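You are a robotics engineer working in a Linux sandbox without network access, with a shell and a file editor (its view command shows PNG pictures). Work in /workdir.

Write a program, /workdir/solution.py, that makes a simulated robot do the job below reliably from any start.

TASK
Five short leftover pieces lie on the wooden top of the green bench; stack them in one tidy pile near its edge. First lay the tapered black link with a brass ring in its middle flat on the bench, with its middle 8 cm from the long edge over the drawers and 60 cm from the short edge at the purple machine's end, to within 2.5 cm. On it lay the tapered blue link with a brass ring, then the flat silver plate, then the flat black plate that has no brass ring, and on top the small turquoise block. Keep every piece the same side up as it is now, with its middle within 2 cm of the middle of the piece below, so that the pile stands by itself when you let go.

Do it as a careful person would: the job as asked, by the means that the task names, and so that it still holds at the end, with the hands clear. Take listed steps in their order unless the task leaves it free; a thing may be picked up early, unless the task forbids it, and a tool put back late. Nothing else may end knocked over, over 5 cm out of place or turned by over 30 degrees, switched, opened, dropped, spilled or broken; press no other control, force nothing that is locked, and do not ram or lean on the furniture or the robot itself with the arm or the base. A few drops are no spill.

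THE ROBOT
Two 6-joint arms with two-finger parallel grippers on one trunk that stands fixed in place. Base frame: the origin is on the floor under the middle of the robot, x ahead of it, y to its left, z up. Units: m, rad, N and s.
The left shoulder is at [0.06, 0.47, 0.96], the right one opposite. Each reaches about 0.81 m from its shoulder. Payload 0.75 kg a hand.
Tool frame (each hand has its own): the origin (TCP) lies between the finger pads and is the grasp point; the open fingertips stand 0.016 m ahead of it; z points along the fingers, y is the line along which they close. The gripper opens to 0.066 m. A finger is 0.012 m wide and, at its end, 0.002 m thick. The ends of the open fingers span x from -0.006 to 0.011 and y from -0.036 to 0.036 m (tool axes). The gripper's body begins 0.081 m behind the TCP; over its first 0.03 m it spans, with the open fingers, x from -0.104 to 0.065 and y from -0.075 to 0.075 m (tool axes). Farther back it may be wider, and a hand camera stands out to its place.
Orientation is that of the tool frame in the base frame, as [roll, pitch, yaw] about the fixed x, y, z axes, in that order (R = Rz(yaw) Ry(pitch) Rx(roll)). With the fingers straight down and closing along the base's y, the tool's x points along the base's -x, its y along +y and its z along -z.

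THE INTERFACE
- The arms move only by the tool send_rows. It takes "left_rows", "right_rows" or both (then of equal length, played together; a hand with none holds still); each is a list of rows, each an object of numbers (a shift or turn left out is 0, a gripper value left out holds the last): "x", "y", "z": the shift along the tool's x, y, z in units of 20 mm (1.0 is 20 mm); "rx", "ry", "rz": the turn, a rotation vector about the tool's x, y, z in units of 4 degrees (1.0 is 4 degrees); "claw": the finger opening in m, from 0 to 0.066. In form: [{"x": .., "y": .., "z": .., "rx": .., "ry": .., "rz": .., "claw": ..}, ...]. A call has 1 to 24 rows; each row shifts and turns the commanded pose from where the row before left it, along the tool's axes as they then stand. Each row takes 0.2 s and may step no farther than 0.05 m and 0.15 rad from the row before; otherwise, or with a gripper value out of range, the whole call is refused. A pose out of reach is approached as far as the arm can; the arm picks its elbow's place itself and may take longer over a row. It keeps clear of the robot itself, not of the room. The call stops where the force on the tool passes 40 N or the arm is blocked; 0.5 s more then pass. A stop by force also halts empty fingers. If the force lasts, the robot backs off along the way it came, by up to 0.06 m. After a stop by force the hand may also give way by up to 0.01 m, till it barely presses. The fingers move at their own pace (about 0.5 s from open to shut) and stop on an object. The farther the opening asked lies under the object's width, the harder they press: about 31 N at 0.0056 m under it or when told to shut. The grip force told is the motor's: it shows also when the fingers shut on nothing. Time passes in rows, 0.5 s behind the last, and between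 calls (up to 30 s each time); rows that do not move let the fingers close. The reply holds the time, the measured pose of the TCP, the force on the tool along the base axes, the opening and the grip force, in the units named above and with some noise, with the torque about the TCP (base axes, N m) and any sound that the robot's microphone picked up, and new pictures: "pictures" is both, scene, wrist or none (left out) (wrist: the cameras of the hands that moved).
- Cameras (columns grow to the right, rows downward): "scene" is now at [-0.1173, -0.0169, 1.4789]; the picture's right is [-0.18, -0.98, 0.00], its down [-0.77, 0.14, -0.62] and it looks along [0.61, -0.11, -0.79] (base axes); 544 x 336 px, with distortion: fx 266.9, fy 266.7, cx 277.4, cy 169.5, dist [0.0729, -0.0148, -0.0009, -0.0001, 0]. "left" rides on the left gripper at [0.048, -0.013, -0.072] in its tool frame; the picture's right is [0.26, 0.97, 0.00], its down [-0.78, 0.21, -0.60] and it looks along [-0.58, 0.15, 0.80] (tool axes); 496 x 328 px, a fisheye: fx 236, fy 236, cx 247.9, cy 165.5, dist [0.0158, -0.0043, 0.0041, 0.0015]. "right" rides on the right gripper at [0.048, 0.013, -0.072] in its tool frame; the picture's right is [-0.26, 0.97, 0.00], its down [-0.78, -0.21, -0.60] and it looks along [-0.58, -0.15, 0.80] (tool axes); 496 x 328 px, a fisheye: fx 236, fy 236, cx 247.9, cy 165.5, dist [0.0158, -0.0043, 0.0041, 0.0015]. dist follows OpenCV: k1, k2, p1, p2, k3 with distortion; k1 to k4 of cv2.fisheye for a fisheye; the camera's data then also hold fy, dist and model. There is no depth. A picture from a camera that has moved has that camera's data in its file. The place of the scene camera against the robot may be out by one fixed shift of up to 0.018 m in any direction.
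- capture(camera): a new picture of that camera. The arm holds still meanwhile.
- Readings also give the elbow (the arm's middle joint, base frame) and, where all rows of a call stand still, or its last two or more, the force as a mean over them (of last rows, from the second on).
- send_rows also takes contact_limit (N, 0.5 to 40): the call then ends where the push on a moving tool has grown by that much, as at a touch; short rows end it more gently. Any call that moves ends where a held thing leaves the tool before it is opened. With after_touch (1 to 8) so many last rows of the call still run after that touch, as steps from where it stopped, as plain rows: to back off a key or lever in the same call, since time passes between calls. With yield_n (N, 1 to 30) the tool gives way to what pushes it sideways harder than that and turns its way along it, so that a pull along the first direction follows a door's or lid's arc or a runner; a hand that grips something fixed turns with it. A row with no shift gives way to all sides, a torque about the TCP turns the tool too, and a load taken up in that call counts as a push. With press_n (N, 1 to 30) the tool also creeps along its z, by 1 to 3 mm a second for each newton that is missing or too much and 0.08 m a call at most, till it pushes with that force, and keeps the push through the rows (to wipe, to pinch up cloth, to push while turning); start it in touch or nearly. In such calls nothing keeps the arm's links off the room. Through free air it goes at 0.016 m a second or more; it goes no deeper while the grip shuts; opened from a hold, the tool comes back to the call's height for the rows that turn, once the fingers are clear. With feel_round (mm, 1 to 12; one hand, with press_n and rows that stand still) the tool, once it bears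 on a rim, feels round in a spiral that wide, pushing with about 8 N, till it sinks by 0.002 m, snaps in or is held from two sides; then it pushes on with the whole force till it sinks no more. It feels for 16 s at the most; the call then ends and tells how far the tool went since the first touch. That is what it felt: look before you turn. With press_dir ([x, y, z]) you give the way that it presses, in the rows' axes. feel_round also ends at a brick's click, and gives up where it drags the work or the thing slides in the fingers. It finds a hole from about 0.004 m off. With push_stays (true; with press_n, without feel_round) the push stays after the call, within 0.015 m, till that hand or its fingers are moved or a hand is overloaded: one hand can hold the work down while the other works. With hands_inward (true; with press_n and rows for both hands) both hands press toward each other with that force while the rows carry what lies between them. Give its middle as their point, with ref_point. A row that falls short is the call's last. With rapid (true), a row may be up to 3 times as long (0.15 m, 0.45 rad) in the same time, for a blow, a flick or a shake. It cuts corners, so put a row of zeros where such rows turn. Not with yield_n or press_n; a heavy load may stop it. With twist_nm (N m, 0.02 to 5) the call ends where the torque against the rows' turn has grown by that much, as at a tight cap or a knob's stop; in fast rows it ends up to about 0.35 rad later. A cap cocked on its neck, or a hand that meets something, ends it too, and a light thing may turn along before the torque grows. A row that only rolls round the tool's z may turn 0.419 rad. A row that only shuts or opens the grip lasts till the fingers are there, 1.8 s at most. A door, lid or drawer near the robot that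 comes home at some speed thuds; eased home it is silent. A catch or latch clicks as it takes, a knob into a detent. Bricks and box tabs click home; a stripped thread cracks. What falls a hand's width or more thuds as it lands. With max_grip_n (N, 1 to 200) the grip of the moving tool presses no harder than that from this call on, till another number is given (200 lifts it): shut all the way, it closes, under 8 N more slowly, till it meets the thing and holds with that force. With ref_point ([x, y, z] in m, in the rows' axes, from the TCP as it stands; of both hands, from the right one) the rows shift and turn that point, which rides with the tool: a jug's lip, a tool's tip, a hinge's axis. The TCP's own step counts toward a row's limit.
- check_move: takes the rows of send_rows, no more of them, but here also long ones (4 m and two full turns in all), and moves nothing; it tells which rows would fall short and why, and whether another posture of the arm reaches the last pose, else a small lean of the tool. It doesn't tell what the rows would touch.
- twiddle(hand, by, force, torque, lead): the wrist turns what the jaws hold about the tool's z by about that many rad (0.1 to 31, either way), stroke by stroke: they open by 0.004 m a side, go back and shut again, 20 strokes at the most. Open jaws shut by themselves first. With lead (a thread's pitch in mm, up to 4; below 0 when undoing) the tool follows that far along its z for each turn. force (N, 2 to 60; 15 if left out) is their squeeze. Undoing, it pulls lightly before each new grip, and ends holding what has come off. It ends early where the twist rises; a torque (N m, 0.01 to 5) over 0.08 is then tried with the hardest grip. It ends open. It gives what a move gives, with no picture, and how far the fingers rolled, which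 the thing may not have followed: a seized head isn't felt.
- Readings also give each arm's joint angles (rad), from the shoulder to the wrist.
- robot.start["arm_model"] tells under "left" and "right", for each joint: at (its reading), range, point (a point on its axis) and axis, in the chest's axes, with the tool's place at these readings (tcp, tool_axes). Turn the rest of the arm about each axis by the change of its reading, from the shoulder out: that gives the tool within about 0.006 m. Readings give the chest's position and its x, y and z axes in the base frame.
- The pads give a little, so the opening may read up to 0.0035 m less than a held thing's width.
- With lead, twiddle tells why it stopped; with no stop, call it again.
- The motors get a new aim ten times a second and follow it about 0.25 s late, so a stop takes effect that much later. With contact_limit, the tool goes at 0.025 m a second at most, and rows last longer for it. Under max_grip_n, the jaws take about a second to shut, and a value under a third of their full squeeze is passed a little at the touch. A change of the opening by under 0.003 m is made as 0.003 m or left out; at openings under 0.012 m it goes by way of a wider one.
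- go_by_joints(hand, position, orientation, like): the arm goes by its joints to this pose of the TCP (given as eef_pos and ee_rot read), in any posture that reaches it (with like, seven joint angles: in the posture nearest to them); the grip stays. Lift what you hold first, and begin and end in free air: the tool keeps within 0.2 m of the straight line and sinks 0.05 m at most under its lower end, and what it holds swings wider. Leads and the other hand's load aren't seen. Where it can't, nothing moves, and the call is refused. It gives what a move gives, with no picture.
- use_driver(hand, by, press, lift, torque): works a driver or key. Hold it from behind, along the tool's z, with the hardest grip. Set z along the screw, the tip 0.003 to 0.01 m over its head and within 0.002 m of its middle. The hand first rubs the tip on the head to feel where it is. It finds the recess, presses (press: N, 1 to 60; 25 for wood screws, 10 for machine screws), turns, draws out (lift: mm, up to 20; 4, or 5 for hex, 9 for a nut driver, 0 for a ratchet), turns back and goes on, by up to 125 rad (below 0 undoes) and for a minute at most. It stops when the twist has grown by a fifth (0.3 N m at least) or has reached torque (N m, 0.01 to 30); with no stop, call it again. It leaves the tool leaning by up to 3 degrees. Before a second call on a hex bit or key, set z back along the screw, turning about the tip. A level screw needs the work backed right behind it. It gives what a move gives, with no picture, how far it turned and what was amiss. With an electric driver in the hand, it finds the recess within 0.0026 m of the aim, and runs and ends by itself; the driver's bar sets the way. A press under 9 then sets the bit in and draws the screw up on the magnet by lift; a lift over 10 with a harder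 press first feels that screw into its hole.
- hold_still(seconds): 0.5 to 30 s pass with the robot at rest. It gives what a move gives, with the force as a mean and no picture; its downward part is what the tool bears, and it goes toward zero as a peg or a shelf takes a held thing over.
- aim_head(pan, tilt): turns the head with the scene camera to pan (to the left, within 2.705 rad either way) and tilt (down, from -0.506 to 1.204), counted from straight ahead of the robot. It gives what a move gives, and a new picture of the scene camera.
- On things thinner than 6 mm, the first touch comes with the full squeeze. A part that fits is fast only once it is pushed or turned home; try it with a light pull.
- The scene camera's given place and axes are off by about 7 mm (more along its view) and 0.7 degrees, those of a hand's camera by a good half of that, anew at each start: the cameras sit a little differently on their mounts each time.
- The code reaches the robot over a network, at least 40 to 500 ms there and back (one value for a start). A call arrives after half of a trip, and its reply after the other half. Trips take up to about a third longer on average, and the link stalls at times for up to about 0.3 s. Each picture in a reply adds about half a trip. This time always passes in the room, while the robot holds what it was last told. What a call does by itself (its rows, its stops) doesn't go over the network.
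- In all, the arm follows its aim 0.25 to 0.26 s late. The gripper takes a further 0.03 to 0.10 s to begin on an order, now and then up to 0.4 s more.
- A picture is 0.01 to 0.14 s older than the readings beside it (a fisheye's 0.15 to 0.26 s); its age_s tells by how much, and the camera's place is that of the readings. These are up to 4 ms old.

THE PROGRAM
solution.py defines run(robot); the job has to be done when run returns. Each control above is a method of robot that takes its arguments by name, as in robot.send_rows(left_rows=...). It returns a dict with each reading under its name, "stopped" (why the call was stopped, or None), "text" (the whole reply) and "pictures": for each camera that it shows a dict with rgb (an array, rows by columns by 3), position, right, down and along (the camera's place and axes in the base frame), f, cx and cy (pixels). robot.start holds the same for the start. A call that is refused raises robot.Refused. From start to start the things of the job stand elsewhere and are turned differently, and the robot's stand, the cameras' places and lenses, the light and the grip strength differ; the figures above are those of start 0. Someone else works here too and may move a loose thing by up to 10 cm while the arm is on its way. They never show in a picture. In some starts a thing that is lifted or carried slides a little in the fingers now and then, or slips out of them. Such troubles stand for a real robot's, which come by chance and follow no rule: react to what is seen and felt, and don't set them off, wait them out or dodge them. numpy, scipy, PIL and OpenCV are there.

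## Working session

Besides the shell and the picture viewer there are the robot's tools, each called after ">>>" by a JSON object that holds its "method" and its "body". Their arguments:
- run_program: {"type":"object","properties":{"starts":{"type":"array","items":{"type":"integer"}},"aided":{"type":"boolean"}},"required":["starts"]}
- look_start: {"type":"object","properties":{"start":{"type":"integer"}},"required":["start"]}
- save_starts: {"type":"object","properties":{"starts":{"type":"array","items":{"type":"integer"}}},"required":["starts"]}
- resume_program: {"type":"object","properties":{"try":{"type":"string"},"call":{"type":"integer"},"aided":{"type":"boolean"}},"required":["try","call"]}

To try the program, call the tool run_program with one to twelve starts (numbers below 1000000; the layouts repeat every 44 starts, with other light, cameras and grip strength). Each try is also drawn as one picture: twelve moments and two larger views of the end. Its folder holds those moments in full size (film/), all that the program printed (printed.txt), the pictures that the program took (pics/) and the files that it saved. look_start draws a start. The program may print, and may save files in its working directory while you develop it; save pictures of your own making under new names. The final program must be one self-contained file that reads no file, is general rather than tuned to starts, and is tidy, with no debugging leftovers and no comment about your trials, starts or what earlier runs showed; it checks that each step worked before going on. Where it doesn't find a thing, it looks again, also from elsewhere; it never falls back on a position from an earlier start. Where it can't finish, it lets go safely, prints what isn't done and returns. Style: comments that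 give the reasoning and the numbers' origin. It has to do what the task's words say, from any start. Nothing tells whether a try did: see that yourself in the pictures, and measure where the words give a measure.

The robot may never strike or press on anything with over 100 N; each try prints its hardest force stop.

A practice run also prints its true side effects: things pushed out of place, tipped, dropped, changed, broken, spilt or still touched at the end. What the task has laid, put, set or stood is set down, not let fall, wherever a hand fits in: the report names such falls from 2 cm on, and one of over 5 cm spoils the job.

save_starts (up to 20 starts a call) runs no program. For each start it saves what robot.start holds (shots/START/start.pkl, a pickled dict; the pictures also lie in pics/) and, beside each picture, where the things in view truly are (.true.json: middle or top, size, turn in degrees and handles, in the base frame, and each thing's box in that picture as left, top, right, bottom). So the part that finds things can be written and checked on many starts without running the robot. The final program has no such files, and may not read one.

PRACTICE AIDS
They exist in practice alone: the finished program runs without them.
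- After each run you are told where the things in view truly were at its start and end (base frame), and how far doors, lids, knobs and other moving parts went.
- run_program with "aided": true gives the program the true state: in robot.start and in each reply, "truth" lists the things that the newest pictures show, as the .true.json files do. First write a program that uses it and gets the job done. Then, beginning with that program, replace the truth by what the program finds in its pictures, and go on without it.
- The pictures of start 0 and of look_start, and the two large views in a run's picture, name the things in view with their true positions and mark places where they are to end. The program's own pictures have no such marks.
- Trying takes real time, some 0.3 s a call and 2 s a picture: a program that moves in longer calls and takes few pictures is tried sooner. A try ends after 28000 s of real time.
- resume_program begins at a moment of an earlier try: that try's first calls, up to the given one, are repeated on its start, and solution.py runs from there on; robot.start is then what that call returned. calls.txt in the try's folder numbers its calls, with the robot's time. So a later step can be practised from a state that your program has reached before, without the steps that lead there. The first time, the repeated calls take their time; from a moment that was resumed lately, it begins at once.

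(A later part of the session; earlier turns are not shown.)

>>> {"method": "run_program", "body": {"starts": [46,48,49,50,51,54,59,61], "aided": true}}

```text
start 46: the program ran to its end; ended at 415 s after 221 calls; force stops 0; side effects: none; picture: runs/013_start46/film.png
truly, at the start (base frame, m): rocker link middle [0.419, 0.106, 0.908], turned 90.0 degrees; wheel bench middle [0.644, 0.25, 0.45], turned -90.0 degrees; rocker link middle [0.457, 0.305, 0.908], turned 90.0 degrees; brake adapter middle [0.47, -0.175, 0.905], turned 90.0 degrees; brake adapter middle [0.474, 0.397, 0.905], turned -180.0 degrees; hose block middle [0.551, 0.114, 0.91], turned 90.0 degrees; spoke tension meter middle [0.4, 0.598, 0.91], turned -90.0 degrees; gauge needle middle [0.722, 0.145, 1.07], turned to 135.0 degrees (shut 0.0, open 270.0); spoke clamp jaw middle [0.522, -0.33, 0.965], slid to 0.0 (shut 0.0, open 0.034); rotor feeler middle [0.714, 0.125, 0.995], slid to 0.0 (shut 0.0, open 0.02); red spoke key middle [0.4, 0.75, 0.904], turned -70.0 degrees; spoke clamp lever middle [0.59, -0.33, 1.002], turned to 0.0 degrees (shut 0.0, open 60.0)
truly, at the end (base frame, m): rocker link middle [0.381, 0.05, 0.908], turned 90.0 degrees; wheel bench middle [0.644, 0.25, 0.45], turned -90.0 degrees; rocker link middle [0.383, 0.05, 0.924], turned 90.0 degrees; brake adapter middle [0.385, 0.05, 0.937], turned 90.0 degrees; brake adapter middle [0.389, 0.05, 0.947], turned -89.0 degrees; hose block middle [0.389, 0.049, 0.962], turned 91.0 degrees; red spoke key middle [0.4, 0.75, 0.904], turned -70.0 degrees; spoke tension meter middle [0.4, 0.598, 0.91], turned -90.0 degrees; rim feeler middle [0.588, 0.83, 1.09], slid to 0.0 (shut 0.0, open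 0.02); spoke threader crank middle [0.55, -0.503, 0.944], turned to 0.0 degrees (shut 0.0, open 360.0)
truly, parts that move: gauge needle turns from 0 (shut) to 270 (open) degrees: 135 at the start, 135 to 135 on the way, 135 at the end; spoke clamp jaw slides from 0 (shut) to 34 (open) mm: 0 at the start, 0 to 0 on the way, 0 at the end; rotor feeler slides from 0 (shut) to 20 (open) mm: 0 at the start, 0 to 0 on the way, 0 at the end; spoke clamp lever turns from 0 (shut) to 60 (open) degrees: 0 at the start, 0 to 0 on the way, 0 at the end; wheel bench upper right drawer slides from 0 (shut) to 380 (open) mm: 0 at the start, 0 to 0 on the way, 0 at the end; spoke threader crank turns from 0 (shut) to 360 (open) degrees: 0 at the start, 0 to 0 on the way, 0 at the end; thread rolling die turns from 0 (shut) to 360 (open) degrees: 0 at the start, 0 to 0 on the way, 0 at the end; rim feeler slides from 0 (shut) to 20 (open) mm: 0 at the start, 0 to 0 on the way, 0 at the end
The pile stands.

start 48: the program ran to its end; ended at 610 s after 324 calls; force stops 0; side effects: none; picture: runs/013_start48/film.png
truly, at the start (base frame, m): rocker link middle [0.467, -0.035, 0.908], turned 90.0 degrees; wheel bench middle [0.644, 0.25, 0.45], turned -90.0 degrees; rocker link middle [0.384, 0.186, 0.908], turned 90.0 degrees; brake adapter middle [0.468, -0.141, 0.905], turned 90.0 degrees; brake adapter middle [0.553, 0.193, 0.905], turned -180.0 degrees; hose block middle [0.511, 0.096, 0.91], turned 90.0 degrees; spoke clamp jaw middle [0.522, -0.33, 0.965], slid to 0.0 (shut 0.0, open 0.034); gauge needle middle [0.722, 0.145, 1.07], turned to 135.0 degrees (shut 0.0, open 270.0); rotor feeler middle [0.714, 0.125, 0.995], slid to 0.0 (shut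 0.0, open 0.02); spoke tension meter middle [0.466, 0.55, 0.91], turned -90.0 degrees; wheel bench upper right drawer middle [0.541, -0.114, 0.714], slid to 0.0 (shut 0.0, open 0.38); thread rolling die middle [0.565, -0.404, 0.962], turned to 0.0 degrees (shut 0.0, open 360.0)
truly, at the end (base frame, m): rocker link middle [0.385, 0.056, 0.908], turned 90.0 degrees; wheel bench middle [0.644, 0.25, 0.45], turned -90.0 degrees; rocker link middle [0.386, 0.051, 0.924], turned 89.0 degrees; brake adapter middle [0.39, 0.051, 0.937], turned 89.0 degrees; brake adapter middle [0.391, 0.048, 0.947], turned 88.0 degrees; hose block middle [0.392, 0.046, 0.962], turned 88.0 degrees; red spoke key middle [0.4, 0.75, 0.904], turned -70.0 degrees; spoke tension meter middle [0.466, 0.55, 0.91], turned -90.0 degrees; rim feeler middle [0.588, 0.83, 1.09], slid to 0.0 (shut 0.0, open 0.02); spoke threader crank middle [0.55, -0.503, 0.944], turned to 0.0 degrees (shut 0.0, open 360.0)
truly, parts that move: spoke clamp jaw slides from 0 (shut) to 34 (open) mm: 0 at the start, 0 to 0 on the way, 0 at the end; gauge needle turns from 0 (shut) to 270 (open) degrees: 135 at the start, 135 to 135 on the way, 135 at the end; rotor feeler slides from 0 (shut) to 20 (open) mm: 0 at the start, 0 to 0 on the way, 0 at the end; wheel bench upper right drawer slides from 0 (shut) to 380 (open) mm: 0 at the start, 0 to 0 on the way, 0 at the end; thread rolling die turns from 0 (shut) to 360 (open) degrees: 0 at the start, 0 to 0 on the way, 0 at the end; spoke threader crank turns from 0 (shut) to 360 (open) degrees: 0 at the start, 0 to 0 on the way, 0 at the end; rim feeler slides from 0 (shut) to 20 (open) mm: 0 at the start, 0 to 0 on the way, 0 at the end; spoke clamp lever turns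 from 0 (shut) to 60 (open) degrees: 0 at the start, 0 to 0 on the way, 0 at the end
Setback: the black link isn't where it was
Setback: the blue link isn't where it was
Setback: stopped in row 6 (left hand): the held thing left the tool; the commanded pose is now the measured one
The pile stands.

start 49: the program ran to its end; ended at 538 s after 279 calls; force stops 0; side effects: none; picture: runs/013_start49/film.png
truly, at the start (base frame, m): rocker link middle [0.484, 0.04, 0.908], turned 90.0 degrees; wheel bench middle [0.694, 0.3, 0.45], turned -90.0 degrees; rocker link middle [0.413, 0.225, 0.908], turned 90.0 degrees; brake adapter middle [0.536, -0.135, 0.905], turned 90.0 degrees; brake adapter middle [0.531, 0.295, 0.905], turned -180.0 degrees; hose block middle [0.549, 0.166, 0.91], turned 90.0 degrees; spoke clamp jaw middle [0.572, -0.28, 0.965], slid to 0.0 (shut 0.0, open 0.034); spoke clamp lever middle [0.64, -0.28, 1.002], turned to 0.0 degrees (shut 0.0, open 60.0); gauge needle middle [0.772, 0.195, 1.07], turned to 135.0 degrees (shut 0.0, open 270.0); rotor feeler middle [0.764, 0.175, 0.995], slid to 0.0 (shut 0.0, open 0.02)
truly, at the end (base frame, m): rocker link middle [0.433, 0.096, 0.908], turned 90.0 degrees; wheel bench middle [0.694, 0.3, 0.45], turned -90.0 degrees; rocker link middle [0.437, 0.093, 0.924], turned 91.0 degrees; brake adapter middle [0.44, 0.09, 0.937], turned 91.0 degrees; brake adapter middle [0.44, 0.089, 0.947], turned -89.0 degrees; hose block middle [0.441, 0.088, 0.962], turned 91.0 degrees; spoke tension meter middle [0.45, 0.647, 0.91], turned -90.0 degrees; red spoke key middle [0.45, 0.8, 0.904], turned -70.0 degrees
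truly, parts that move: spoke clamp jaw slides from 0 (shut) to 34 (open) mm: 0 at the start, 0 to 0 on the way, 0 at the end; spoke clamp lever turns from 0 (shut) to 60 (open) degrees: 0 at the start, 0 to 0 on the way, 0 at the end; gauge needle turns from 0 (shut) to 270 (open) degrees: 135 at the start, 135 to 135 on the way, 135 at the end; rotor feeler slides from 0 (shut) to 20 (open) mm: 0 at the start, 0 to 0 on the way, 0 at the end; spoke threader crank turns from 0 (shut) to 360 (open) degrees: 0 at the start, 0 to 0 on the way, 0 at the end; rotor on the gauge turns from 0 (shut) to 360 (open) degrees: 0 at the start, 0 to 0 on the way, 0 at the end; wheel bench upper right drawer slides from 0 (shut) to 380 (open) mm: 0 at the start, 0 to 0 on the way, 0 at the end; wheel bench lower right drawer slides from 0 (shut) to 380 (open) mm: 0 at the start, 0 to 0 on the way, 0 at the end
Setback: stopped in row 3 (left hand): the held thing left the tool; the commanded pose is now the measured one
The pile stands.

start 50: the program ran to its end; ended at 531 s after 273 calls; force stops 0; side effects: none; picture: runs/013_start50/film.png
truly, at the start (base frame, m): rocker link middle [0.378, 0.015, 0.908], turned 90.0 degrees; wheel bench middle [0.694, 0.3, 0.45], turned -90.0 degrees; rocker link middle [0.479, 0.262, 0.908], turned 90.0 degrees; brake adapter middle [0.51, -0.122, 0.905], turned 90.0 degrees; brake adapter middle [0.408, 0.285, 0.905], turned -180.0 degrees; hose block middle [0.618, 0.091, 0.91], turned 90.0 degrees; spoke clamp jaw middle [0.572, -0.28, 0.965], slid to 0.0 (shut 0.0, open 0.034); spoke clamp lever middle [0.64, -0.28, 1.002], turned to 0.0 degrees (shut 0.0, open 60.0)
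truly, at the end (base frame, m): rocker link middle [0.434, 0.097, 0.908], turned 91.0 degrees; wheel bench middle [0.694, 0.3, 0.45], turned -90.0 degrees; rocker link middle [0.433, 0.094, 0.924], turned 92.0 degrees; brake adapter middle [0.437, 0.091, 0.937], turned 93.0 degrees; brake adapter middle [0.439, 0.091, 0.947], turned -86.0 degrees; hose block middle [0.439, 0.093, 0.962], turned 94.0 degrees; spoke tension meter middle [0.45, 0.656, 0.91], turned -90.0 degrees; red spoke key middle [0.45, 0.8, 0.904], turned -70.0 degrees; rim feeler middle [0.638, 0.88, 1.09], slid to 0.0 (shut 0.0, open 0.02)
truly, parts that move: spoke clamp jaw slides from 0 (shut) to 34 (open) mm: 0 at the start, 0 to 0 on the way, 0 at the end; spoke clamp lever turns from 0 (shut) to 60 (open) degrees: 0 at the start, 0 to 0 on the way, 0 at the end; rim feeler slides from 0 (shut) to 20 (open) mm: 0 at the start, 0 to 0 on the way, 0 at the end; rotor feeler slides from 0 (shut) to 20 (open) mm: 0 at the start, 0 to 0 on the way, 0 at the end; wheel bench upper right drawer slides from 0 (shut) to 380 (open) mm: 0 at the start, 0 to 0 on the way, 0 at the end; wheel bench lower right drawer slides from 0 (shut) to 380 (open) mm: 0 at the start, 0 to 0 on the way, 0 at the end; thread rolling die turns from 0 (shut) to 360 (open) degrees: 0 at the start, 0 to 0 on the way, 0 at the end; rotor on the gauge turns from 0 (shut) to 360 (open) degrees: 0 at the start, 0 to 0 on the way, 0 at the end
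Setback: the silver plate isn't where it was
The pile stands.

start 51: the program ran to its end; ended at 366 s after 201 calls; force stops 0; side effects: none; picture: runs/013_start51/film.png
truly, at the start (base frame, m): rocker link middle [0.358, -0.151, 0.908], turned 90.0 degrees; wheel bench middle [0.594, 0.05, 0.45], turned -90.0 degrees; rocker link middle [0.303, 0.046, 0.908], turned 90.0 degrees; brake adapter middle [0.41, -0.274, 0.905], turned 90.0 degrees; brake adapter middle [0.471, 0.171, 0.905], turned -180.0 degrees; hose block middle [0.459, -0.131, 0.91], turned 90.0 degrees; gauge needle middle [0.672, -0.055, 1.07], turned to 135.0 degrees (shut 0.0, open 270.0); rotor feeler middle [0.664, -0.075, 0.995], slid to 0.0 (shut 0.0, open 0.02); spoke tension meter middle [0.35, 0.42, 0.91], turned -90.0 degrees; spoke clamp jaw middle [0.472, -0.53, 0.965], slid to 0.0 (shut 0.0, open 0.034); spoke clamp lever middle [0.54, -0.53, 1.002], turned to 0.0 degrees (shut 0.0, open 60.0); rotor on the gauge middle [0.747, -0.133, 1.05], turned to 0.0 degrees (shut 0.0, open 360.0)
truly, at the end (base frame, m): rocker link middle [0.333, -0.149, 0.908], turned 90.0 degrees; wheel bench middle [0.594, 0.05, 0.45], turned -90.0 degrees; rocker link middle [0.333, -0.145, 0.924], turned 90.0 degrees; brake adapter middle [0.333, -0.145, 0.937], turned 91.0 degrees; brake adapter middle [0.332, -0.148, 0.947], turned 91.0 degrees; hose block middle [0.332, -0.149, 0.962], turned 91.0 degrees; red spoke key middle [0.35, 0.55, 0.904], turned -70.0 degrees; rim feeler middle [0.538, 0.63, 1.09], slid to 0.0 (shut 0.0, open 0.02); spoke threader crank middle [0.5, -0.703, 0.944], turned to 0.0 degrees (shut 0.0, open 360.0); spoke clamp jaw middle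 [0.472, -0.53, 0.965], slid to 0.0 (shut 0.0, open 0.034); thread rolling die middle [0.514, -0.604, 0.962], turned to 0.0 degrees (shut 0.0, open 360.0); spoke clamp lever middle [0.54, -0.53, 1.002], turned to 0.0 degrees (shut 0.0, open 60.0); spoke tension meter middle [0.35, 0.42, 0.91], turned -90.0 degrees
truly, parts that move: gauge needle turns from 0 (shut) to 270 (open) degrees: 135 at the start, 135 to 135 on the way, 135 at the end; rotor feeler slides from 0 (shut) to 20 (open) mm: 0 at the start, 0 to 0 on the way, 0 at the end; spoke clamp jaw slides from 0 (shut) to 34 (open) mm: 0 at the start, 0 to 0 on the way, 0 at the end; spoke clamp lever turns from 0 (shut) to 60 (open) degrees: 0 at the start, 0 to 0 on the way, 0 at the end; rotor on the gauge turns from 0 (shut) to 360 (open) degrees: 0 at the start, 0 to 0 on the way, 0 at the end; rim feeler slides from 0 (shut) to 20 (open) mm: 0 at the start, 0 to 0 on the way, 0 at the end; spoke threader crank turns from 0 (shut) to 360 (open) degrees: 0 at the start, 0 to 0 on the way, 0 at the end; thread rolling die turns from 0 (shut) to 360 (open) degrees: 0 at the start, 0 to 0 on the way, 0 at the end
The pile stands.

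start 54: the program ran to its end; ended at 394 s after 206 calls; force stops 0; side effects: none; picture: runs/013_start54/film.png
truly, at the start (base frame, m): rocker link middle [0.385, 0.13, 0.908], turned 90.0 degrees; wheel bench middle [0.644, 0.3, 0.45], turned -90.0 degrees; rocker link middle [0.478, 0.336, 0.908], turned 90.0 degrees; brake adapter middle [0.389, -0.086, 0.905], turned 90.0 degrees; brake adapter middle [0.428, 0.464, 0.905], turned -180.0 degrees; hose block middle [0.578, 0.117, 0.91], turned 90.0 degrees; spoke threader crank middle [0.55, -0.453, 0.944], turned to 0.0 degrees (shut 0.0, open 360.0); spoke clamp jaw middle [0.522, -0.28, 0.965], slid to 0.0 (shut 0.0, open 0.034); spoke clamp lever middle [0.59, -0.28, 1.002], turned to 0.0 degrees (shut 0.0, open 60.0)
truly, at the end (base frame, m): rocker link middle [0.382, 0.1, 0.908], turned 90.0 degrees; wheel bench middle [0.644, 0.3, 0.45], turned -90.0 degrees; rocker link middle [0.38, 0.098, 0.924], turned 90.0 degrees; brake adapter middle [0.382, 0.097, 0.937], turned 90.0 degrees; brake adapter middle [0.383, 0.097, 0.947], turned -91.0 degrees; hose block middle [0.385, 0.097, 0.962], turned 90.0 degrees; spoke tension meter middle [0.4, 0.661, 0.91], turned -90.0 degrees; red spoke key middle [0.4, 0.8, 0.904], turned -70.0 degrees; rim feeler middle [0.588, 0.88, 1.09], slid to 0.0 (shut 0.0, open 0.02); spoke threader crank middle [0.55, -0.453, 0.944], turned to 0.0 degrees (shut 0.0, open 360.0)
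truly, parts that move: spoke threader crank turns from 0 (shut) to 360 (open) degrees: 0 at the start, 0 to 0 on the way, 0 at the end; spoke clamp jaw slides from 0 (shut) to 34 (open) mm: 0 at the start, 0 to 0 on the way, 0 at the end; spoke clamp lever turns from 0 (shut) to 60 (open) degrees: 0 at the start, 0 to 0 on the way, 0 at the end; rim feeler slides from 0 (shut) to 20 (open) mm: 0 at the start, 0 to 0 on the way, 0 at the end; gauge needle turns from 0 (shut) to 270 (open) degrees: 135 at the start, 135 to 135 on the way, 135 at the end; rotor feeler slides from 0 (shut) to 20 (open) mm: 0 at the start, 0 to 0 on the way, 0 at the end; rotor on the gauge turns from 0 (shut) to 360 (open) degrees: 0 at the start, 0 to 0 on the way, 0 at the end; wheel bench upper right drawer slides from 0 (shut) to 380 (open) mm: 0 at the start, 0 to 0 on the way, 0 at the end
The pile stands.

start 59: the program ran to its end; ended at 363 s after 198 calls; force stops 0; side effects: none; picture: runs/013_start59/film.png
truly, at the start (base frame, m): rocker link middle [0.3, -0.083, 0.908], turned 90.0 degrees; wheel bench middle [0.594, 0.25, 0.45], turned -90.0 degrees; rocker link middle [0.282, 0.214, 0.908], turned 90.0 degrees; brake adapter middle [0.351, -0.234, 0.905], turned 90.0 degrees; brake adapter middle [0.501, 0.241, 0.905], turned -180.0 degrees; hose block middle [0.572, 0.096, 0.91], turned 90.0 degrees; gauge needle middle [0.672, 0.145, 1.07], turned to 135.0 degrees (shut 0.0, open 270.0); rotor feeler middle [0.664, 0.125, 0.995], slid to 0.0 (shut 0.0, open 0.02); spoke tension meter middle [0.423, 0.55, 0.91], turned -90.0 degrees; spoke clamp jaw middle [0.472, -0.33, 0.965], slid to 0.0 (shut 0.0, open 0.034); spoke clamp lever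 middle [0.54, -0.33, 1.002], turned to 0.0 degrees (shut 0.0, open 60.0); rotor on the gauge middle [0.747, 0.067, 1.05], turned to 0.0 degrees (shut 0.0, open 360.0); thread rolling die middle [0.514, -0.404, 0.962], turned to 0.0 degrees (shut 0.0, open 360.0); wheel bench upper right drawer middle [0.491, -0.114, 0.714], slid to 0.0 (shut 0.0, open 0.38); rag middle [0.68, -0.147, 0.903], its own corners [[0.749, -0.217, 0.906], [0.751, -0.079, 0.905], [0.612, -0.076, 0.903], [0.61, -0.215, 0.904]], 100% lying open
truly, at the end (base frame, m): rocker link middle [0.334, 0.051, 0.908], turned 87.0 degrees; wheel bench middle [0.594, 0.25, 0.45], turned -90.0 degrees; rocker link middle [0.334, 0.05, 0.924], turned 88.0 degrees; brake adapter middle [0.337, 0.052, 0.937], turned 88.0 degrees; brake adapter middle [0.336, 0.05, 0.947], turned -92.0 degrees; hose block middle [0.336, 0.05, 0.962], turned 88.0 degrees; red spoke key middle [0.35, 0.75, 0.904], turned -70.0 degrees; spoke tension meter middle [0.423, 0.55, 0.91], turned -90.0 degrees; rim feeler middle [0.538, 0.83, 1.09], slid to 0.0 (shut 0.0, open 0.02); spoke threader crank middle [0.5, -0.503, 0.944], turned to 0.0 degrees (shut 0.0, open 360.0); thread rolling die middle [0.514, -0.404, 0.962], turned to 0.0 degrees (shut 0.0, open 360.0)
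truly, parts that move: gauge needle turns from 0 (shut) to 270 (open) degrees: 135 at the start, 135 to 135 on the way, 135 at the end; rotor feeler slides from 0 (shut) to 20 (open) mm: 0 at the start, 0 to 0 on the way, 0 at the end; spoke clamp jaw slides from 0 (shut) to 34 (open) mm: 0 at the start, 0 to 0 on the way, 0 at the end; spoke clamp lever turns from 0 (shut) to 60 (open) degrees: 0 at the start, 0 to 0 on the way, 0 at the end; rotor on the gauge turns from 0 (shut) to 360 (open) degrees: 0 at the start, 0 to 0 on the way, 0 at the end; thread rolling die turns from 0 (shut) to 360 (open) degrees: 0 at the start, 0 to 0 on the way, 0 at the end; wheel bench upper right drawer slides from 0 (shut) to 380 (open) mm: 0 at the start, 0 to 0 on the way, 0 at the end; rim feeler slides from 0 (shut) to 20 (open) mm: 0 at the start, 0 to 0 on the way, 0 at the end
The pile stands.

start 61: the program ran to its end; ended at 356 s after 187 calls; force stops 0; side effects: none; picture: runs/013_start61/film.png
truly, at the start (base frame, m): rocker link middle [0.34, -0.215, 0.908], turned 90.0 degrees; wheel bench middle [0.594, 0.05, 0.45], turned -90.0 degrees; rocker link middle [0.401, 0.092, 0.908], turned 90.0 degrees; brake adapter middle [0.424, -0.223, 0.905], turned 90.0 degrees; brake adapter middle [0.29, 0.152, 0.905], turned -180.0 degrees; hose block middle [0.54, -0.143, 0.91], turned 90.0 degrees; spoke tension meter middle [0.35, 0.389, 0.91], turned -90.0 degrees; gauge needle middle [0.672, -0.055, 1.07], turned to 135.0 degrees (shut 0.0, open 270.0); rotor feeler middle [0.664, -0.075, 0.995], slid to 0.0 (shut 0.0, open 0.02); spoke clamp jaw middle [0.472, -0.53, 0.965], slid to 0.0 (shut 0.0, open 0.034); spoke clamp lever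 middle [0.54, -0.53, 1.002], turned to 0.0 degrees (shut 0.0, open 60.0)
truly, at the end (base frame, m): rocker link middle [0.33, -0.147, 0.908], turned 89.0 degrees; wheel bench middle [0.594, 0.05, 0.45], turned -90.0 degrees; rocker link middle [0.33, -0.143, 0.924], turned 89.0 degrees; brake adapter middle [0.33, -0.142, 0.937], turned 88.0 degrees; brake adapter middle [0.33, -0.143, 0.947], turned -92.0 degrees; hose block middle [0.331, -0.144, 0.962], turned 88.0 degrees; red spoke key middle [0.35, 0.55, 0.904], turned -70.0 degrees; spoke threader crank middle [0.5, -0.703, 0.944], turned to 0.0 degrees (shut 0.0, open 360.0); spoke clamp jaw middle [0.472, -0.53, 0.965], slid to 0.0 (shut 0.0, open 0.034); thread rolling die middle [0.514, -0.604, 0.962], turned to 0.0 degrees (shut 0.0, open 360.0); spoke clamp lever middle [0.54, -0.53, 1.002], turned to 0.0 degrees (shut 0.0, open 60.0); spoke tension meter middle [0.35, 0.389, 0.91], turned -90.0 degrees
truly, parts that move: gauge needle turns from 0 (shut) to 270 (open) degrees: 135 at the start, 135 to 135 on the way, 135 at the end; rotor feeler slides from 0 (shut) to 20 (open) mm: 0 at the start, 0 to 0 on the way, 0 at the end; spoke clamp jaw slides from 0 (shut) to 34 (open) mm: 0 at the start, 0 to 0 on the way, 0 at the end; spoke clamp lever turns from 0 (shut) to 60 (open) degrees: 0 at the start, 0 to 0 on the way, 0 at the end; rim feeler slides from 0 (shut) to 20 (open) mm: 0 at the start, 0 to 0 on the way, 0 at the end; spoke threader crank turns from 0 (shut) to 360 (open) degrees: 0 at the start, 0 to 0 on the way, 0 at the end; thread rolling die turns from 0 (shut) to 360 (open) degrees: 0 at the start, 0 to 0 on the way, 0 at the end; wheel bench upper right drawer slides from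 0 (shut) to 380 (open) mm: 0 at the start, 0 to 0 on the way, 0 at the end
The pile stands.
```

```bash
cd /workdir && ls && ls runs | tail -20 && wc -l src/*.py && cat build.sh
```

```text
build
build.sh
dev
pics
runs
shots
solution.py
src
start0
tab.py
010_start1
010_start5
011_start0
011_start1
011_start13
011_start9
012_start11
012_start13
012_start14
012_start19
012_start8
012_start9
013_start46
013_start48
013_start49
013_start50
013_start51
013_start54
013_start59
013_start61
   21 src/00_head.py
  114 src/10_geometry.py
   58 src/20_things.py
  284 src/30_vision.py
  262 src/40_arm.py
  248 src/50_world.py
  255 src/60_plan.py
  284 src/70_job.py
 1526 total
#!/bin/sh
cd /workdir && cat src/[0-9]*.py > build/final.py && cp build/final.py solution.py
[ "$1" = dev ] && cat dev/harness.py >> solution.py
exit 0
```

```bash
cd /workdir && cat src/00_head.py src/10_geometry.py src/20_things.py
```

```text
"""Stack five leftover pieces in one pile near the front edge of the green bench.

The head camera finds the bench and the pieces.  The arms' readings are several degrees off,
so each grip and each set-down is aimed with the hand's own camera, by fitting the known
shapes to the edges in its picture.  After every move the job looks again and works out what
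is left to do, which also covers a piece that slipped or that somebody else moved.

All places are in the bench's frame: the origin is the top's corner between the long edge over
the drawers and the short edge at the purple machine; x runs into the bench, y along it, z up.
"""
import itertools
from collections import namedtuple
from contextlib import suppress
from functools import cached_property

import cv2
import numpy as np
from scipy.linalg import block_diag
from scipy.spatial import ConvexHull
from scipy.spatial.transform import Rotation

MM, DEG = 1e-3, np.pi / 180
UP = np.array([0.0, 0.0, 1.0])


# ---------------------------------------------------------------- geometry

def rot_y(angle):
    c, s = np.cos(angle), np.sin(angle)
    return np.array([[c, 0, s], [0, 1, 0], [-s, 0, c]])


def rot_z(angle):
    c, s = np.cos(angle), np.sin(angle)
    return np.array([[c, -s, 0], [s, c, 0], [0, 0, 1]])


def wrap(angle, period=2 * np.pi):
    return (angle + period / 2) % period - period / 2


def ramp(value, zero, one):
    """Soft threshold: 0 at `zero`, 1 at `one`."""
    return np.clip((value - zero) / (one - zero), 0, 1)


class Pose:
    """Rigid transform; `a @ b` chains two of them and `a(points)` applies one."""

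    def __init__(self, p=(0, 0, 0), R=None):
        self.p = np.array(p, float)
        self.R = np.eye(3) if R is None else R

    def __matmul__(self, other):
        return Pose(self(other.p), self.R @ other.R)

    def __call__(self, points):
        return np.asarray(points) @ self.R.T + self.p

    def inverse(self):
        return Pose(-self.p @ self.R, self.R.T)

    def shifted(self, by):
        return Pose(self.p + by, self.R)

    def nudged(self, by):
        """Shifted by by[:3] and turned about its own origin by by[3:], in the outer axes."""
        return Pose(self.p + by[:3], Rotation.from_rotvec(by[3:]).as_matrix() @ self.R)

    def minus(self, other):
        """The nudge that takes `other` to this pose."""
        return np.r_[self.p - other.p, Rotation.from_matrix(self.R @ other.R.T).as_rotvec()]

    def apart(self, other):
        """Horizontal distance."""
        return np.linalg.norm((self.p - other.p)[:2])

    @property
    def yaw(self):
        return np.arctan2(self.R[1, 0], self.R[0, 0])


def flat(place, yaw):
    return Pose(place, rot_z(yaw))


class Solid:
    """Convex shape: its bounding planes, and points along its edges with the two faces there."""

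    def __init__(self, corners_mm, step_mm=4.0):
        self.corners = np.array(corners_mm, float) * MM
        self.size = np.ptp(self.corners, axis=0)
        hull = ConvexHull(self.corners)
        self.planes = np.unique(hull.equations.round(6), axis=0)
        rows = []
        for i, j in ((i, j) for i, near in enumerate(hull.neighbors) for j in near if i < j):
            n1, n2 = hull.equations[[i, j], :3]
            if n1 @ n2 < 0.995:
                a, b = self.corners[np.intersect1d(hull.simplices[i], hull.simplices[j])]
                count = round(np.linalg.norm(b - a) / MM / step_mm)
                rows += [(a + (b - a) * (k + 0.5) / count, (b - a) / count, n1, n2)
                         for k in range(count)]
        self.points, self.steps, self.face1, self.face2 = np.array(rows).transpose(1, 0, 2)

    def hides(self, eye, points):
        """Whether the solid lies between the eye and each point; its own skin doesn't count."""
        start = self.planes[:, :3] @ eye + self.planes[:, 3] + 0.3 * MM
        rate = (points - eye) @ self.planes[:, :3].T + 1e-12
        crossing = -start / rate
        enter = np.where(rate < 0, crossing, 0).max(-1)
        leave = np.where(rate > 0, crossing, 1).min(-1)
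        return np.maximum(enter, 0) < np.minimum(leave, 1)

    def distance(self, points):
        """Distance of points outside the solid (a lower bound), negative inside."""
        return (points @ self.planes[:, :3].T + self.planes[:, 3]).max(-1)


def box(xs, ys, zs):
    return list(itertools.product(xs, ys, zs))


def prism(outline, zs):
    return [(x, y, z) for x, y in outline for z in zs]


def hidden(things, eye, points):
    """Which points are hidden from the eye by any of the (solid, pose) things."""
    result = np.zeros(points.shape[:-1], bool)
    for solid, pose in things:
        into = pose.inverse()
        result |= solid.hides(into(eye), into(points))
    return result


# ---------------------------------------------------------------- shapes (mm, measured)

BENCH = Solid(box((0, 688), (0, 1600), (-40, 0)), 15)
BENCH_HEIGHT = 0.9

# What is bolted to the bench, boxed so that the hands keep off it.
FIXTURES = [(Solid(box(*span), 10), Pose()) for span in (
    ((210, 310), (70, 470), (0, 20)),        # purple machine: foot,
    ((232, 288), (150, 462), (0, 68)),       # rail,
    ((212, 305), (190, 240), (0, 75)),       # clamp,
    ((215, 305), (20, 150), (0, 125)),       # head with crank,
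    ((275, 305), (205, 235), (0, 150)),      # lever
    ((435, 555), (548, 692), (0, 16)),       # rotor gauge: foot,
    ((402, 470), (662, 688), (82, 108)),     # feeler,
    ((412, 450), (658, 732), (135, 205)),    # dial,
    ((440, 490), (540, 720), (0, 260)),      # disc
    ((272, 555), (1020, 1342), (0, 18)),     # wheel stand: foot,
    ((280, 540), (1140, 1430), (0, 500)),    # posts
    ((560, 688), (70, 370), (0, 320)),       # boxes of spokes
)]
FIXTURES.append((Solid([(x, 1180 + 325 * np.cos(angle), 420 + 325 * np.sin(angle))      # wheel
                        for x in (395, 435) for angle in np.arange(16) * np.pi / 8], 10), Pose()))

# A piece's frame lies in its underside, under its middle, with x along its length.
LINK_OUTLINE = np.array([(-45, -18), (45, -18), (50, -4), (45, 10), (0, 18), (-45, 10), (-50, -4)])
LINK, LINK_TURNED = Solid(prism(LINK_OUTLINE, (0, 16))), Solid(prism(-LINK_OUTLINE, (0, 16)))
TURNED = {LINK: LINK_TURNED, LINK_TURNED: LINK}     # only a link differs end for end
PLATE = Solid(box((-40, 40), (-20, 20), (0, 10)))
BLOCK = Solid(box((-39, 39), (-15, 15), (3, 17)) + box((-36, 36), (-12, 12), (0, 20)))

# The pile from the bottom up, and where the task wants its middle.
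ORDER = [("black link", LINK, "black"), ("blue link", LINK, "blue"),
         ("silver plate", PLATE, "silver"), ("black plate", PLATE, "black"),
         ("turquoise block", BLOCK, "turquoise")]
GOAL = flat((0.08, 0.60, 0), 90 * DEG)
WORK_AREA, WORK_RADIUS = flat((0.2, 0.7, 0), 0), 0.6        # all of the bench that an arm reaches

# A finger in the tool's axes, with y counted outward from its tip's inner face.
BLADE = prism([(-5, 0), (5, 0), (-5, 2), (5, 2)], [16]) + box([15], (6, 27), [-38]) \
    + box([-31], (8, 27), [-54])
KNUCKLE = box((-31, 25), (6, 28), (-44, -58)) + box((-31, 15), (6, 28), (-36, -90))
FINGERS = {side: [Solid(np.array(part) * [1, side, 1]) for part in (BLADE, KNUCKLE)]
           for side in (1, -1)}
TIP_AHEAD, TIP_HALF_WIDTH, WIDE_OPEN = 16 * MM, 5 * MM, 66 * MM
BODY = [Solid(box(*span), 10) for span in (
    ((-33, 33), (-75, 75), (-81, -104)),     # the fingers' rail
    ((-38, 38), (-38, 38), (-104, -240)),    # motor and wrist
    ((-108, -33), (-25, 25), (-90, -137)),   # the housing on its bracket
    ((33, 65), (-26, 26), (-68, -98)),       # the hand's camera
)]


def fingers(opening):
    """Blade and knuckle of one finger, then of the other, as (solid, pose in the tool)."""
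    return [(solid, Pose((0, side * opening / 2, 0)))
            for side in FINGERS for solid in FINGERS[side]]
```

```bash
cd /workdir && cat src/30_vision.py
```

```text
# ---------------------------------------------------------------- vision

class Estimate:
    """A pose that depends on uncertain numbers: their mean (state) and covariance."""

    def __init__(self, pose_at, sigma):
        self.pose_at = pose_at
        self.state = np.zeros(len(sigma))
        self.cov = np.diag(np.square(sigma))

    @property
    def pose(self):
        return self.pose_at(self.state)

    def loosen(self, sigma):
        self.cov = self.cov + np.diag(np.square(sigma))

    def slope(self, state):
        """The nudge of the pose per unit of each of the numbers."""
        here, step = self.pose_at(state), 1e-5
        return np.stack([self.pose_at(state + d).minus(here) / step
                         for d in step * np.eye(len(state))], 1)


class Body(Estimate):
    """A solid near a given pose; sigma covers its shift and its turn."""

    def __init__(self, solid, pose, sigma=(1e-6,) * 6):
        super().__init__(pose.nudged, sigma)
        self.solid = solid


class View:
    """One picture: its lens, its colours, and the part of it that the hand doesn't cover."""

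    def __init__(self, picture):
        self.rgb = cv2.GaussianBlur(picture["rgb"].astype(np.float32), (0, 0), 0.7)
        self.focal = np.array([picture["f"], picture["fy"]])
        self.centre = np.array([picture["cx"], picture["cy"]])
        self.dist, self.fisheye = picture["dist"], picture["model"] == "fisheye"
        axes = np.array([picture["right"], picture["down"], picture["along"]]).T
        self.told = Pose(picture["position"], Rotation.from_matrix(axes).as_matrix())
        self.free = np.zeros(self.rgb.shape[:2], np.uint8)
        self.free[3:-3, 3:-3] = 1

    def pixels(self, points):
        """Pixels of points in the camera's frame, and whether they show."""
        x, y, z = np.moveaxis(points, -1, 0)
        k = self.dist
        if self.fisheye:
            radius = np.hypot(x, y) + 1e-12
            angle = np.minimum(np.arctan2(radius, z), 1.6)
            scale = angle * np.polyval([*k[3::-1], 1], angle ** 2) / radius
            u, v, in_lens = x * scale, y * scale, angle < 1.07    # black corners lie beyond
        else:
            a, b = np.clip([x, y] / np.maximum(z, 1e-6), -2, 2)
            r2 = a * a + b * b
            scale = np.polyval([k[4], k[1], k[0], 1], r2)
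            u = a * scale + 2 * k[2] * a * b + k[3] * (r2 + 2 * a * a)
            v = b * scale + 2 * k[3] * a * b + k[2] * (r2 + 2 * b * b)
            in_lens = r2 < 3
        uv = np.stack([u, v], -1) * self.focal + self.centre
        column, row = np.moveaxis(np.clip(uv, 0, np.array(self.free.shape[::-1]) - 1), -1, 0)
        return uv, in_lens & (self.free[row.astype(int), column.astype(int)] > 0)

    def cover(self, things, camera):
        """Rule out the pixels that these things take up, with a rim of 3 pixels."""
        for solid, pose in things:
            outline = cv2.convexHull(self.pixels((camera.inverse() @ pose)(solid.points))[0]
                                     .round().astype(np.int32))
            cv2.fillConvexPoly(self.free, outline, 0)
            cv2.polylines(self.free, [outline], True, 0, 6)

    @staticmethod
    def sample(image, uv):
        return cv2.remap(image, uv.astype(np.float32), None, cv2.INTER_LINEAR,
                         borderMode=cv2.BORDER_REPLICATE)

    @cached_property
    def likeness(self):
        """For each colour, how much every pixel looks like it (0 to 1).

        Red minus blue over brightness (warmth) is 0.3 to 0.6 for wood, half of the wood's for
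        the floor, within 0.15 of zero for black and silver, and under -0.4 for blue and
        turquoise.  Green lies 0.3 to 0.6 of the way from red to blue in the first of these and
        over 0.7 in the second.  Black has under 0.6 of the wood's brightness, silver over 0.7.
        Green minus blue over brightness is up to 0.45 for wood and 0.8 for the yellow stool.
        """
        red, green, blue = np.moveaxis(self.rgb, -1, 0)
        bright = self.rgb.mean(-1) + 1
        warmth, yellow = (red - blue) / bright, ramp((green - blue) / bright, 0.5, 0.65)
        woody = (warmth > 0.25) & (bright > 80)
        if woody.any():
            wood_warmth, wood_bright = np.percentile(warmth[woody], 65), np.median(bright[woody])
        else:
            wood_warmth, wood_bright = 0.45, 160.0
        bright = bright / wood_bright
        warmth = warmth * np.minimum(bright / 0.75, 1)       # colours bleed into dark pixels
        hue = (green - red) / np.maximum(blue - red, 1)
        other = np.maximum(ramp(warmth / wood_warmth, 0.7, 0.4), ramp(bright, 0.68, 0.48))
        grey, cold = other * ramp(warmth, -0.4, -0.2), ramp(warmth, -0.05, -0.25)
        images = {"wood": ramp(warmth / wood_warmth, 0.55, 0.8) * (1 - yellow),
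                  "any": other,
                  "black": grey * ramp(bright, 0.75, 0.55),
                  "silver": grey * ramp(bright, 0.5, 0.7),
                  "blue": cold * ramp(hue, 0.7, 0.6) * ramp(hue, -0.1, 0.1),
                  "turquoise": cold * ramp(hue, 0.6, 0.7)}
        return {colour: image.astype(np.float32) for colour, image in images.items()}

    def edge_offsets(self, uv, normal, reach, wood_ends=False):
        """Distance along each normal to the best colour edge within reach, and its strength.

        With wood_ends, edges don't count whose darker side is wood, such as the bench's rim.
        """
        offsets = np.arange(-np.ceil(reach) - 1, np.ceil(reach) + 1.1, 0.5)
        line = uv[:, None] + offsets[:, None] * normal[:, None]
        tangent = normal[:, None, ::-1] * [1, -1]
        colour = sum(self.sample(self.rgb, line + k * tangent) for k in (-1.2, 0, 1.2)) / 3
        change = np.linalg.norm(colour[:, 2:] - colour[:, :-2], axis=-1)
        before, here, after = change[:, :-2], change[:, 1:-1], change[:, 2:]
        offsets = offsets[2:-2]
        # Grain and wood figure stay under 5 grey levels a pixel.
        peaks = (here >= before) & (here > after) & (here > 5)
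        if wood_ends:
            darker = np.sign((colour[:, 1:-3] - colour[:, 3:-1]).sum(-1))[..., None]
            beyond = line[:, 2:-2] + 2.5 * darker * normal[:, None]
            peaks &= self.sample(self.likeness["wood"], beyond) < 0.5
        merit = peaks * np.sqrt(here) * np.exp(-(offsets / reach) ** 2)
        best = np.arange(len(uv)), merit.argmax(1)
        bend = np.minimum(before[best] - 2 * here[best] + after[best], -1e-6)
        return (offsets[best[1]] + 0.25 * (before[best] - after[best]) / bend * peaks[best],
                here[best] * peaks[best])


def contour(view, camera, solid, pose, screens=()):
    """Edge points of a solid that show: their places, pixels and steps along the edge."""
    towards = pose.inverse()(camera.p) - solid.points
    towards /= np.linalg.norm(towards, axis=1)[:, None]
    facing1, facing2 = (towards * solid.face1).sum(1), (towards * solid.face2).sum(1)
    keep = facing1 * facing2 < 0
    if solid is not BENCH:      # whose top and rim look alike; on the pieces square edges show
        keep |= (np.minimum(facing1, facing2) > 0.15) & ((solid.face1 * solid.face2).sum(1) < 0.3)
    points = pose(solid.points[keep])
    uv, shows = view.pixels(camera.inverse()(points))
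    shows &= ~hidden(screens, camera.p, points)
    return points[shows], uv[shows], solid.steps[keep][shows] @ pose.R.T


class EdgeFit:
    """Camera and bodies moved, within their uncertainty, till their edges meet the picture's.

    Gauss-Newton with a shrinking search reach (pixels) and robust weights, from the present
    states or those in `starts`.  A body's edges count as `worth` points at most.  Nothing changes
    until `adopt` is called.
    """

    def __init__(self, view, camera, bodies, reaches, starts=(), screens=(), worth=np.inf):
        self.parts, self.worth = [camera] + bodies, worth
        ends = np.cumsum([len(part.state) for part in self.parts])
        self.slots = {part: slice(end - len(part.state), end)
                      for part, end in zip(self.parts, ends)}
        prior = np.concatenate([part.state for part in self.parts])
        stiffness = block_diag(*[np.linalg.inv(part.cov) for part in self.parts])
        self.state = np.concatenate([dict(starts).get(part, part.state) for part in self.parts])
        for reach in reaches:
            slopes, offsets, weights, owners = self._measure(view, reach, list(screens))
            change = np.zeros_like(prior)
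            for _ in range(3):
                misses = offsets - slopes @ change
                trust = weights / (1 + (misses / (0.35 * reach)) ** 2) / max(0.7, reach / 3) ** 2
                self.information = stiffness + slopes.T @ (slopes * trust[:, None])
                change = np.linalg.solve(self.information, slopes.T @ (trust * offsets)
                                         - stiffness @ (self.state - prior))
            self.state = self.state + change
        met = (np.abs(misses) < 1.2) & (weights > 0)
        # How far, in squared standard deviations, the fit has taken things from what was known.
        strains = (self.state - prior) * (stiffness @ (self.state - prior))
        self.camera_strain = strains[self.slots[camera]].sum()
        self.merit = (weights * np.exp(-2 * misses ** 2)).sum() - 0.5 * strains.sum()
        # The share of each body's contour that met an edge; a short contour proves little.
        self.support = {body: met[owners == i].sum() / max((owners == i).sum(), 20)
                        for i, body in enumerate(bodies)}

    def _measure(self, view, reach, screens):
        camera, *bodies = self.parts
        eye = self.pose(camera)
        into, eye_slope = eye.inverse(), camera.slope(self.state[self.slots[camera]])
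        screens += [(body.solid, self.pose(body)) for body in bodies if body.solid is not BENCH]
        rows = [(np.zeros((0, len(self.state))), [], [], [])]
        for i, body in enumerate(bodies):
            pose = self.pose(body)
            points, uv, steps = contour(view, eye, body.solid, pose, screens)
            if not len(points):
                continue
            flow = np.stack([view.pixels(into(points + d))[0] - uv
                             for d in 1e-5 * np.eye(3)], -1) / 1e-5
            along = np.einsum("nij,nj->ni", flow, steps)
            spacing = np.linalg.norm(along, axis=1) + 1e-9
            normal = along[:, ::-1] * [1, -1] / spacing[:, None]
            offsets, strength = view.edge_offsets(uv, normal, reach, body.solid is BENCH)
            pull = np.einsum("ni,nij->nj", normal, flow)
            slopes = np.zeros((len(points), len(self.state)))
            slopes[:, self.slots[camera]] = -np.c_[pull, np.cross(points - eye.p, pull)] @ eye_slope
            slopes[:, self.slots[body]] = np.c_[pull, np.cross(points - pose.p, pull)] \
                @ body.slope(self.state[self.slots[body]])
            # Points under 5 pixels apart share their blur, so they count for less.
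            weights = np.minimum(spacing / 5, 1) * ramp(strength, 4, 15)
            weights *= min(1, self.worth / (weights.sum() + 1e-9))
            rows.append((slopes, offsets, weights, np.full(len(points), i)))
        return map(np.concatenate, zip(*rows))

    def pose(self, part):
        return part.pose_at(self.state[self.slots[part]])

    def adopt(self):
        cov = np.linalg.inv(self.information)
        for part, slot in self.slots.items():
            part.state, part.cov = self.state[slot], cov[slot, slot]


def top_view(view, camera, image, centre, half, cell, screens):
    """The image on a square grid in the level plane through centre; which cells show."""
    ticks = np.arange(-round(half / cell), round(half / cell) + 1) * cell
    grid = centre + np.stack([*np.meshgrid(ticks, ticks), np.zeros((len(ticks),) * 2)], -1)
    uv, shows = view.pixels(camera.inverse()(grid))
    shows[shows] = ~hidden(screens, camera.p, grid[shows])
    return grid, view.sample(image, uv), shows


Match = namedtuple("Match", "pose contrast shown")


def match(view, camera, image, solid, around, radius, yaws, cell, screens=(), avoid=()):
    """Where a solid lying flat within radius of the pose `around` best fits the image.

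    The contrast is the image's mean on the solid's top less that in a band round its silhouette:
    1 for a perfect patch, 0 for an even area.  The sides, which may mirror the wood, and what
    doesn't show count for nothing; `shown` is the share of the top that does.
    """
    band_cells = round((40 if solid is BENCH else 9) * MM / cell)
    half_cells = round(1.3 * np.abs(solid.corners).max() / cell) + band_cells
    height = solid.corners[:, 2].max()
    middle = around.p + UP * height
    disc = cv2.getStructuringElement(cv2.MORPH_ELLIPSE, (2 * band_cells + 1,) * 2)
    grid, values, shows = top_view(view, camera, image, middle, radius + half_cells * cell, cell,
                                   screens)
    if solid is not BENCH:
        shows &= BENCH.distance(grid * (1, 1, 0)) < MM
    evidence = ((values - 0.5) * shows).astype(np.float32)
    allowed = np.linalg.norm(grid - middle, axis=-1) <= radius
    for place in avoid:
        allowed &= np.linalg.norm((grid - place)[..., :2], axis=-1) > 25 * MM
    best = -np.inf, None
    for yaw in yaws:
        sight = flat(around.p, yaw)(solid.corners) - camera.p
        shadow = camera.p + sight * ((middle - camera.p)[2] / sight[:, 2:])
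        outline = (((shadow - middle)[:, :2] / cell + half_cells) * 16).astype(np.int32)
        face, whole = (cv2.fillConvexPoly(np.zeros((2 * half_cells + 1,) * 2, np.float32),
                                          cv2.convexHull(corners), 1, shift=4)
                       for corners in (outline[solid.corners[:, 2] == height], outline))
        inner = face - cv2.erode(face, disc) if solid is BENCH else face
        outer = cv2.dilate(whole, disc) - whole
        score = cv2.filter2D(evidence, -1, inner / inner.sum() - outer / outer.sum(),
                             borderType=cv2.BORDER_CONSTANT)
        at = np.unravel_index(np.where(allowed, score, -1).argmax(), score.shape)
        if score[at] > best[0]:
            seen, total = (np.array([cv2.filter2D(layer, -1, part / part.sum())[at]
                                     for part in (inner, outer)])
                           for layer in (shows.astype(np.float32), evidence))
            best = score[at], Match(flat((*grid[at][:2], around.p[2]), yaw),
                                    total / (seen + 1e-3) @ (1, -1), seen[0] * allowed[at])
    return best[1]


def shows_brass(view, camera, top):
    """Whether a ring shows in the middle of this top face.

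    There, red minus blue stands 25 grey levels or more over what it is towards the ends.
    """
    spots = np.array([box((x - 7, x, x + 7), (-7, 0, 7), [0]) for x in (-25, 0, 25)]) * MM
    colours = view.sample(view.rgb, view.pixels(camera.inverse()(top(spots)))[0]).mean(1)
    return (colours[:, 0] - colours[:, 2]) @ (-0.5, 1, -0.5) > 13
```

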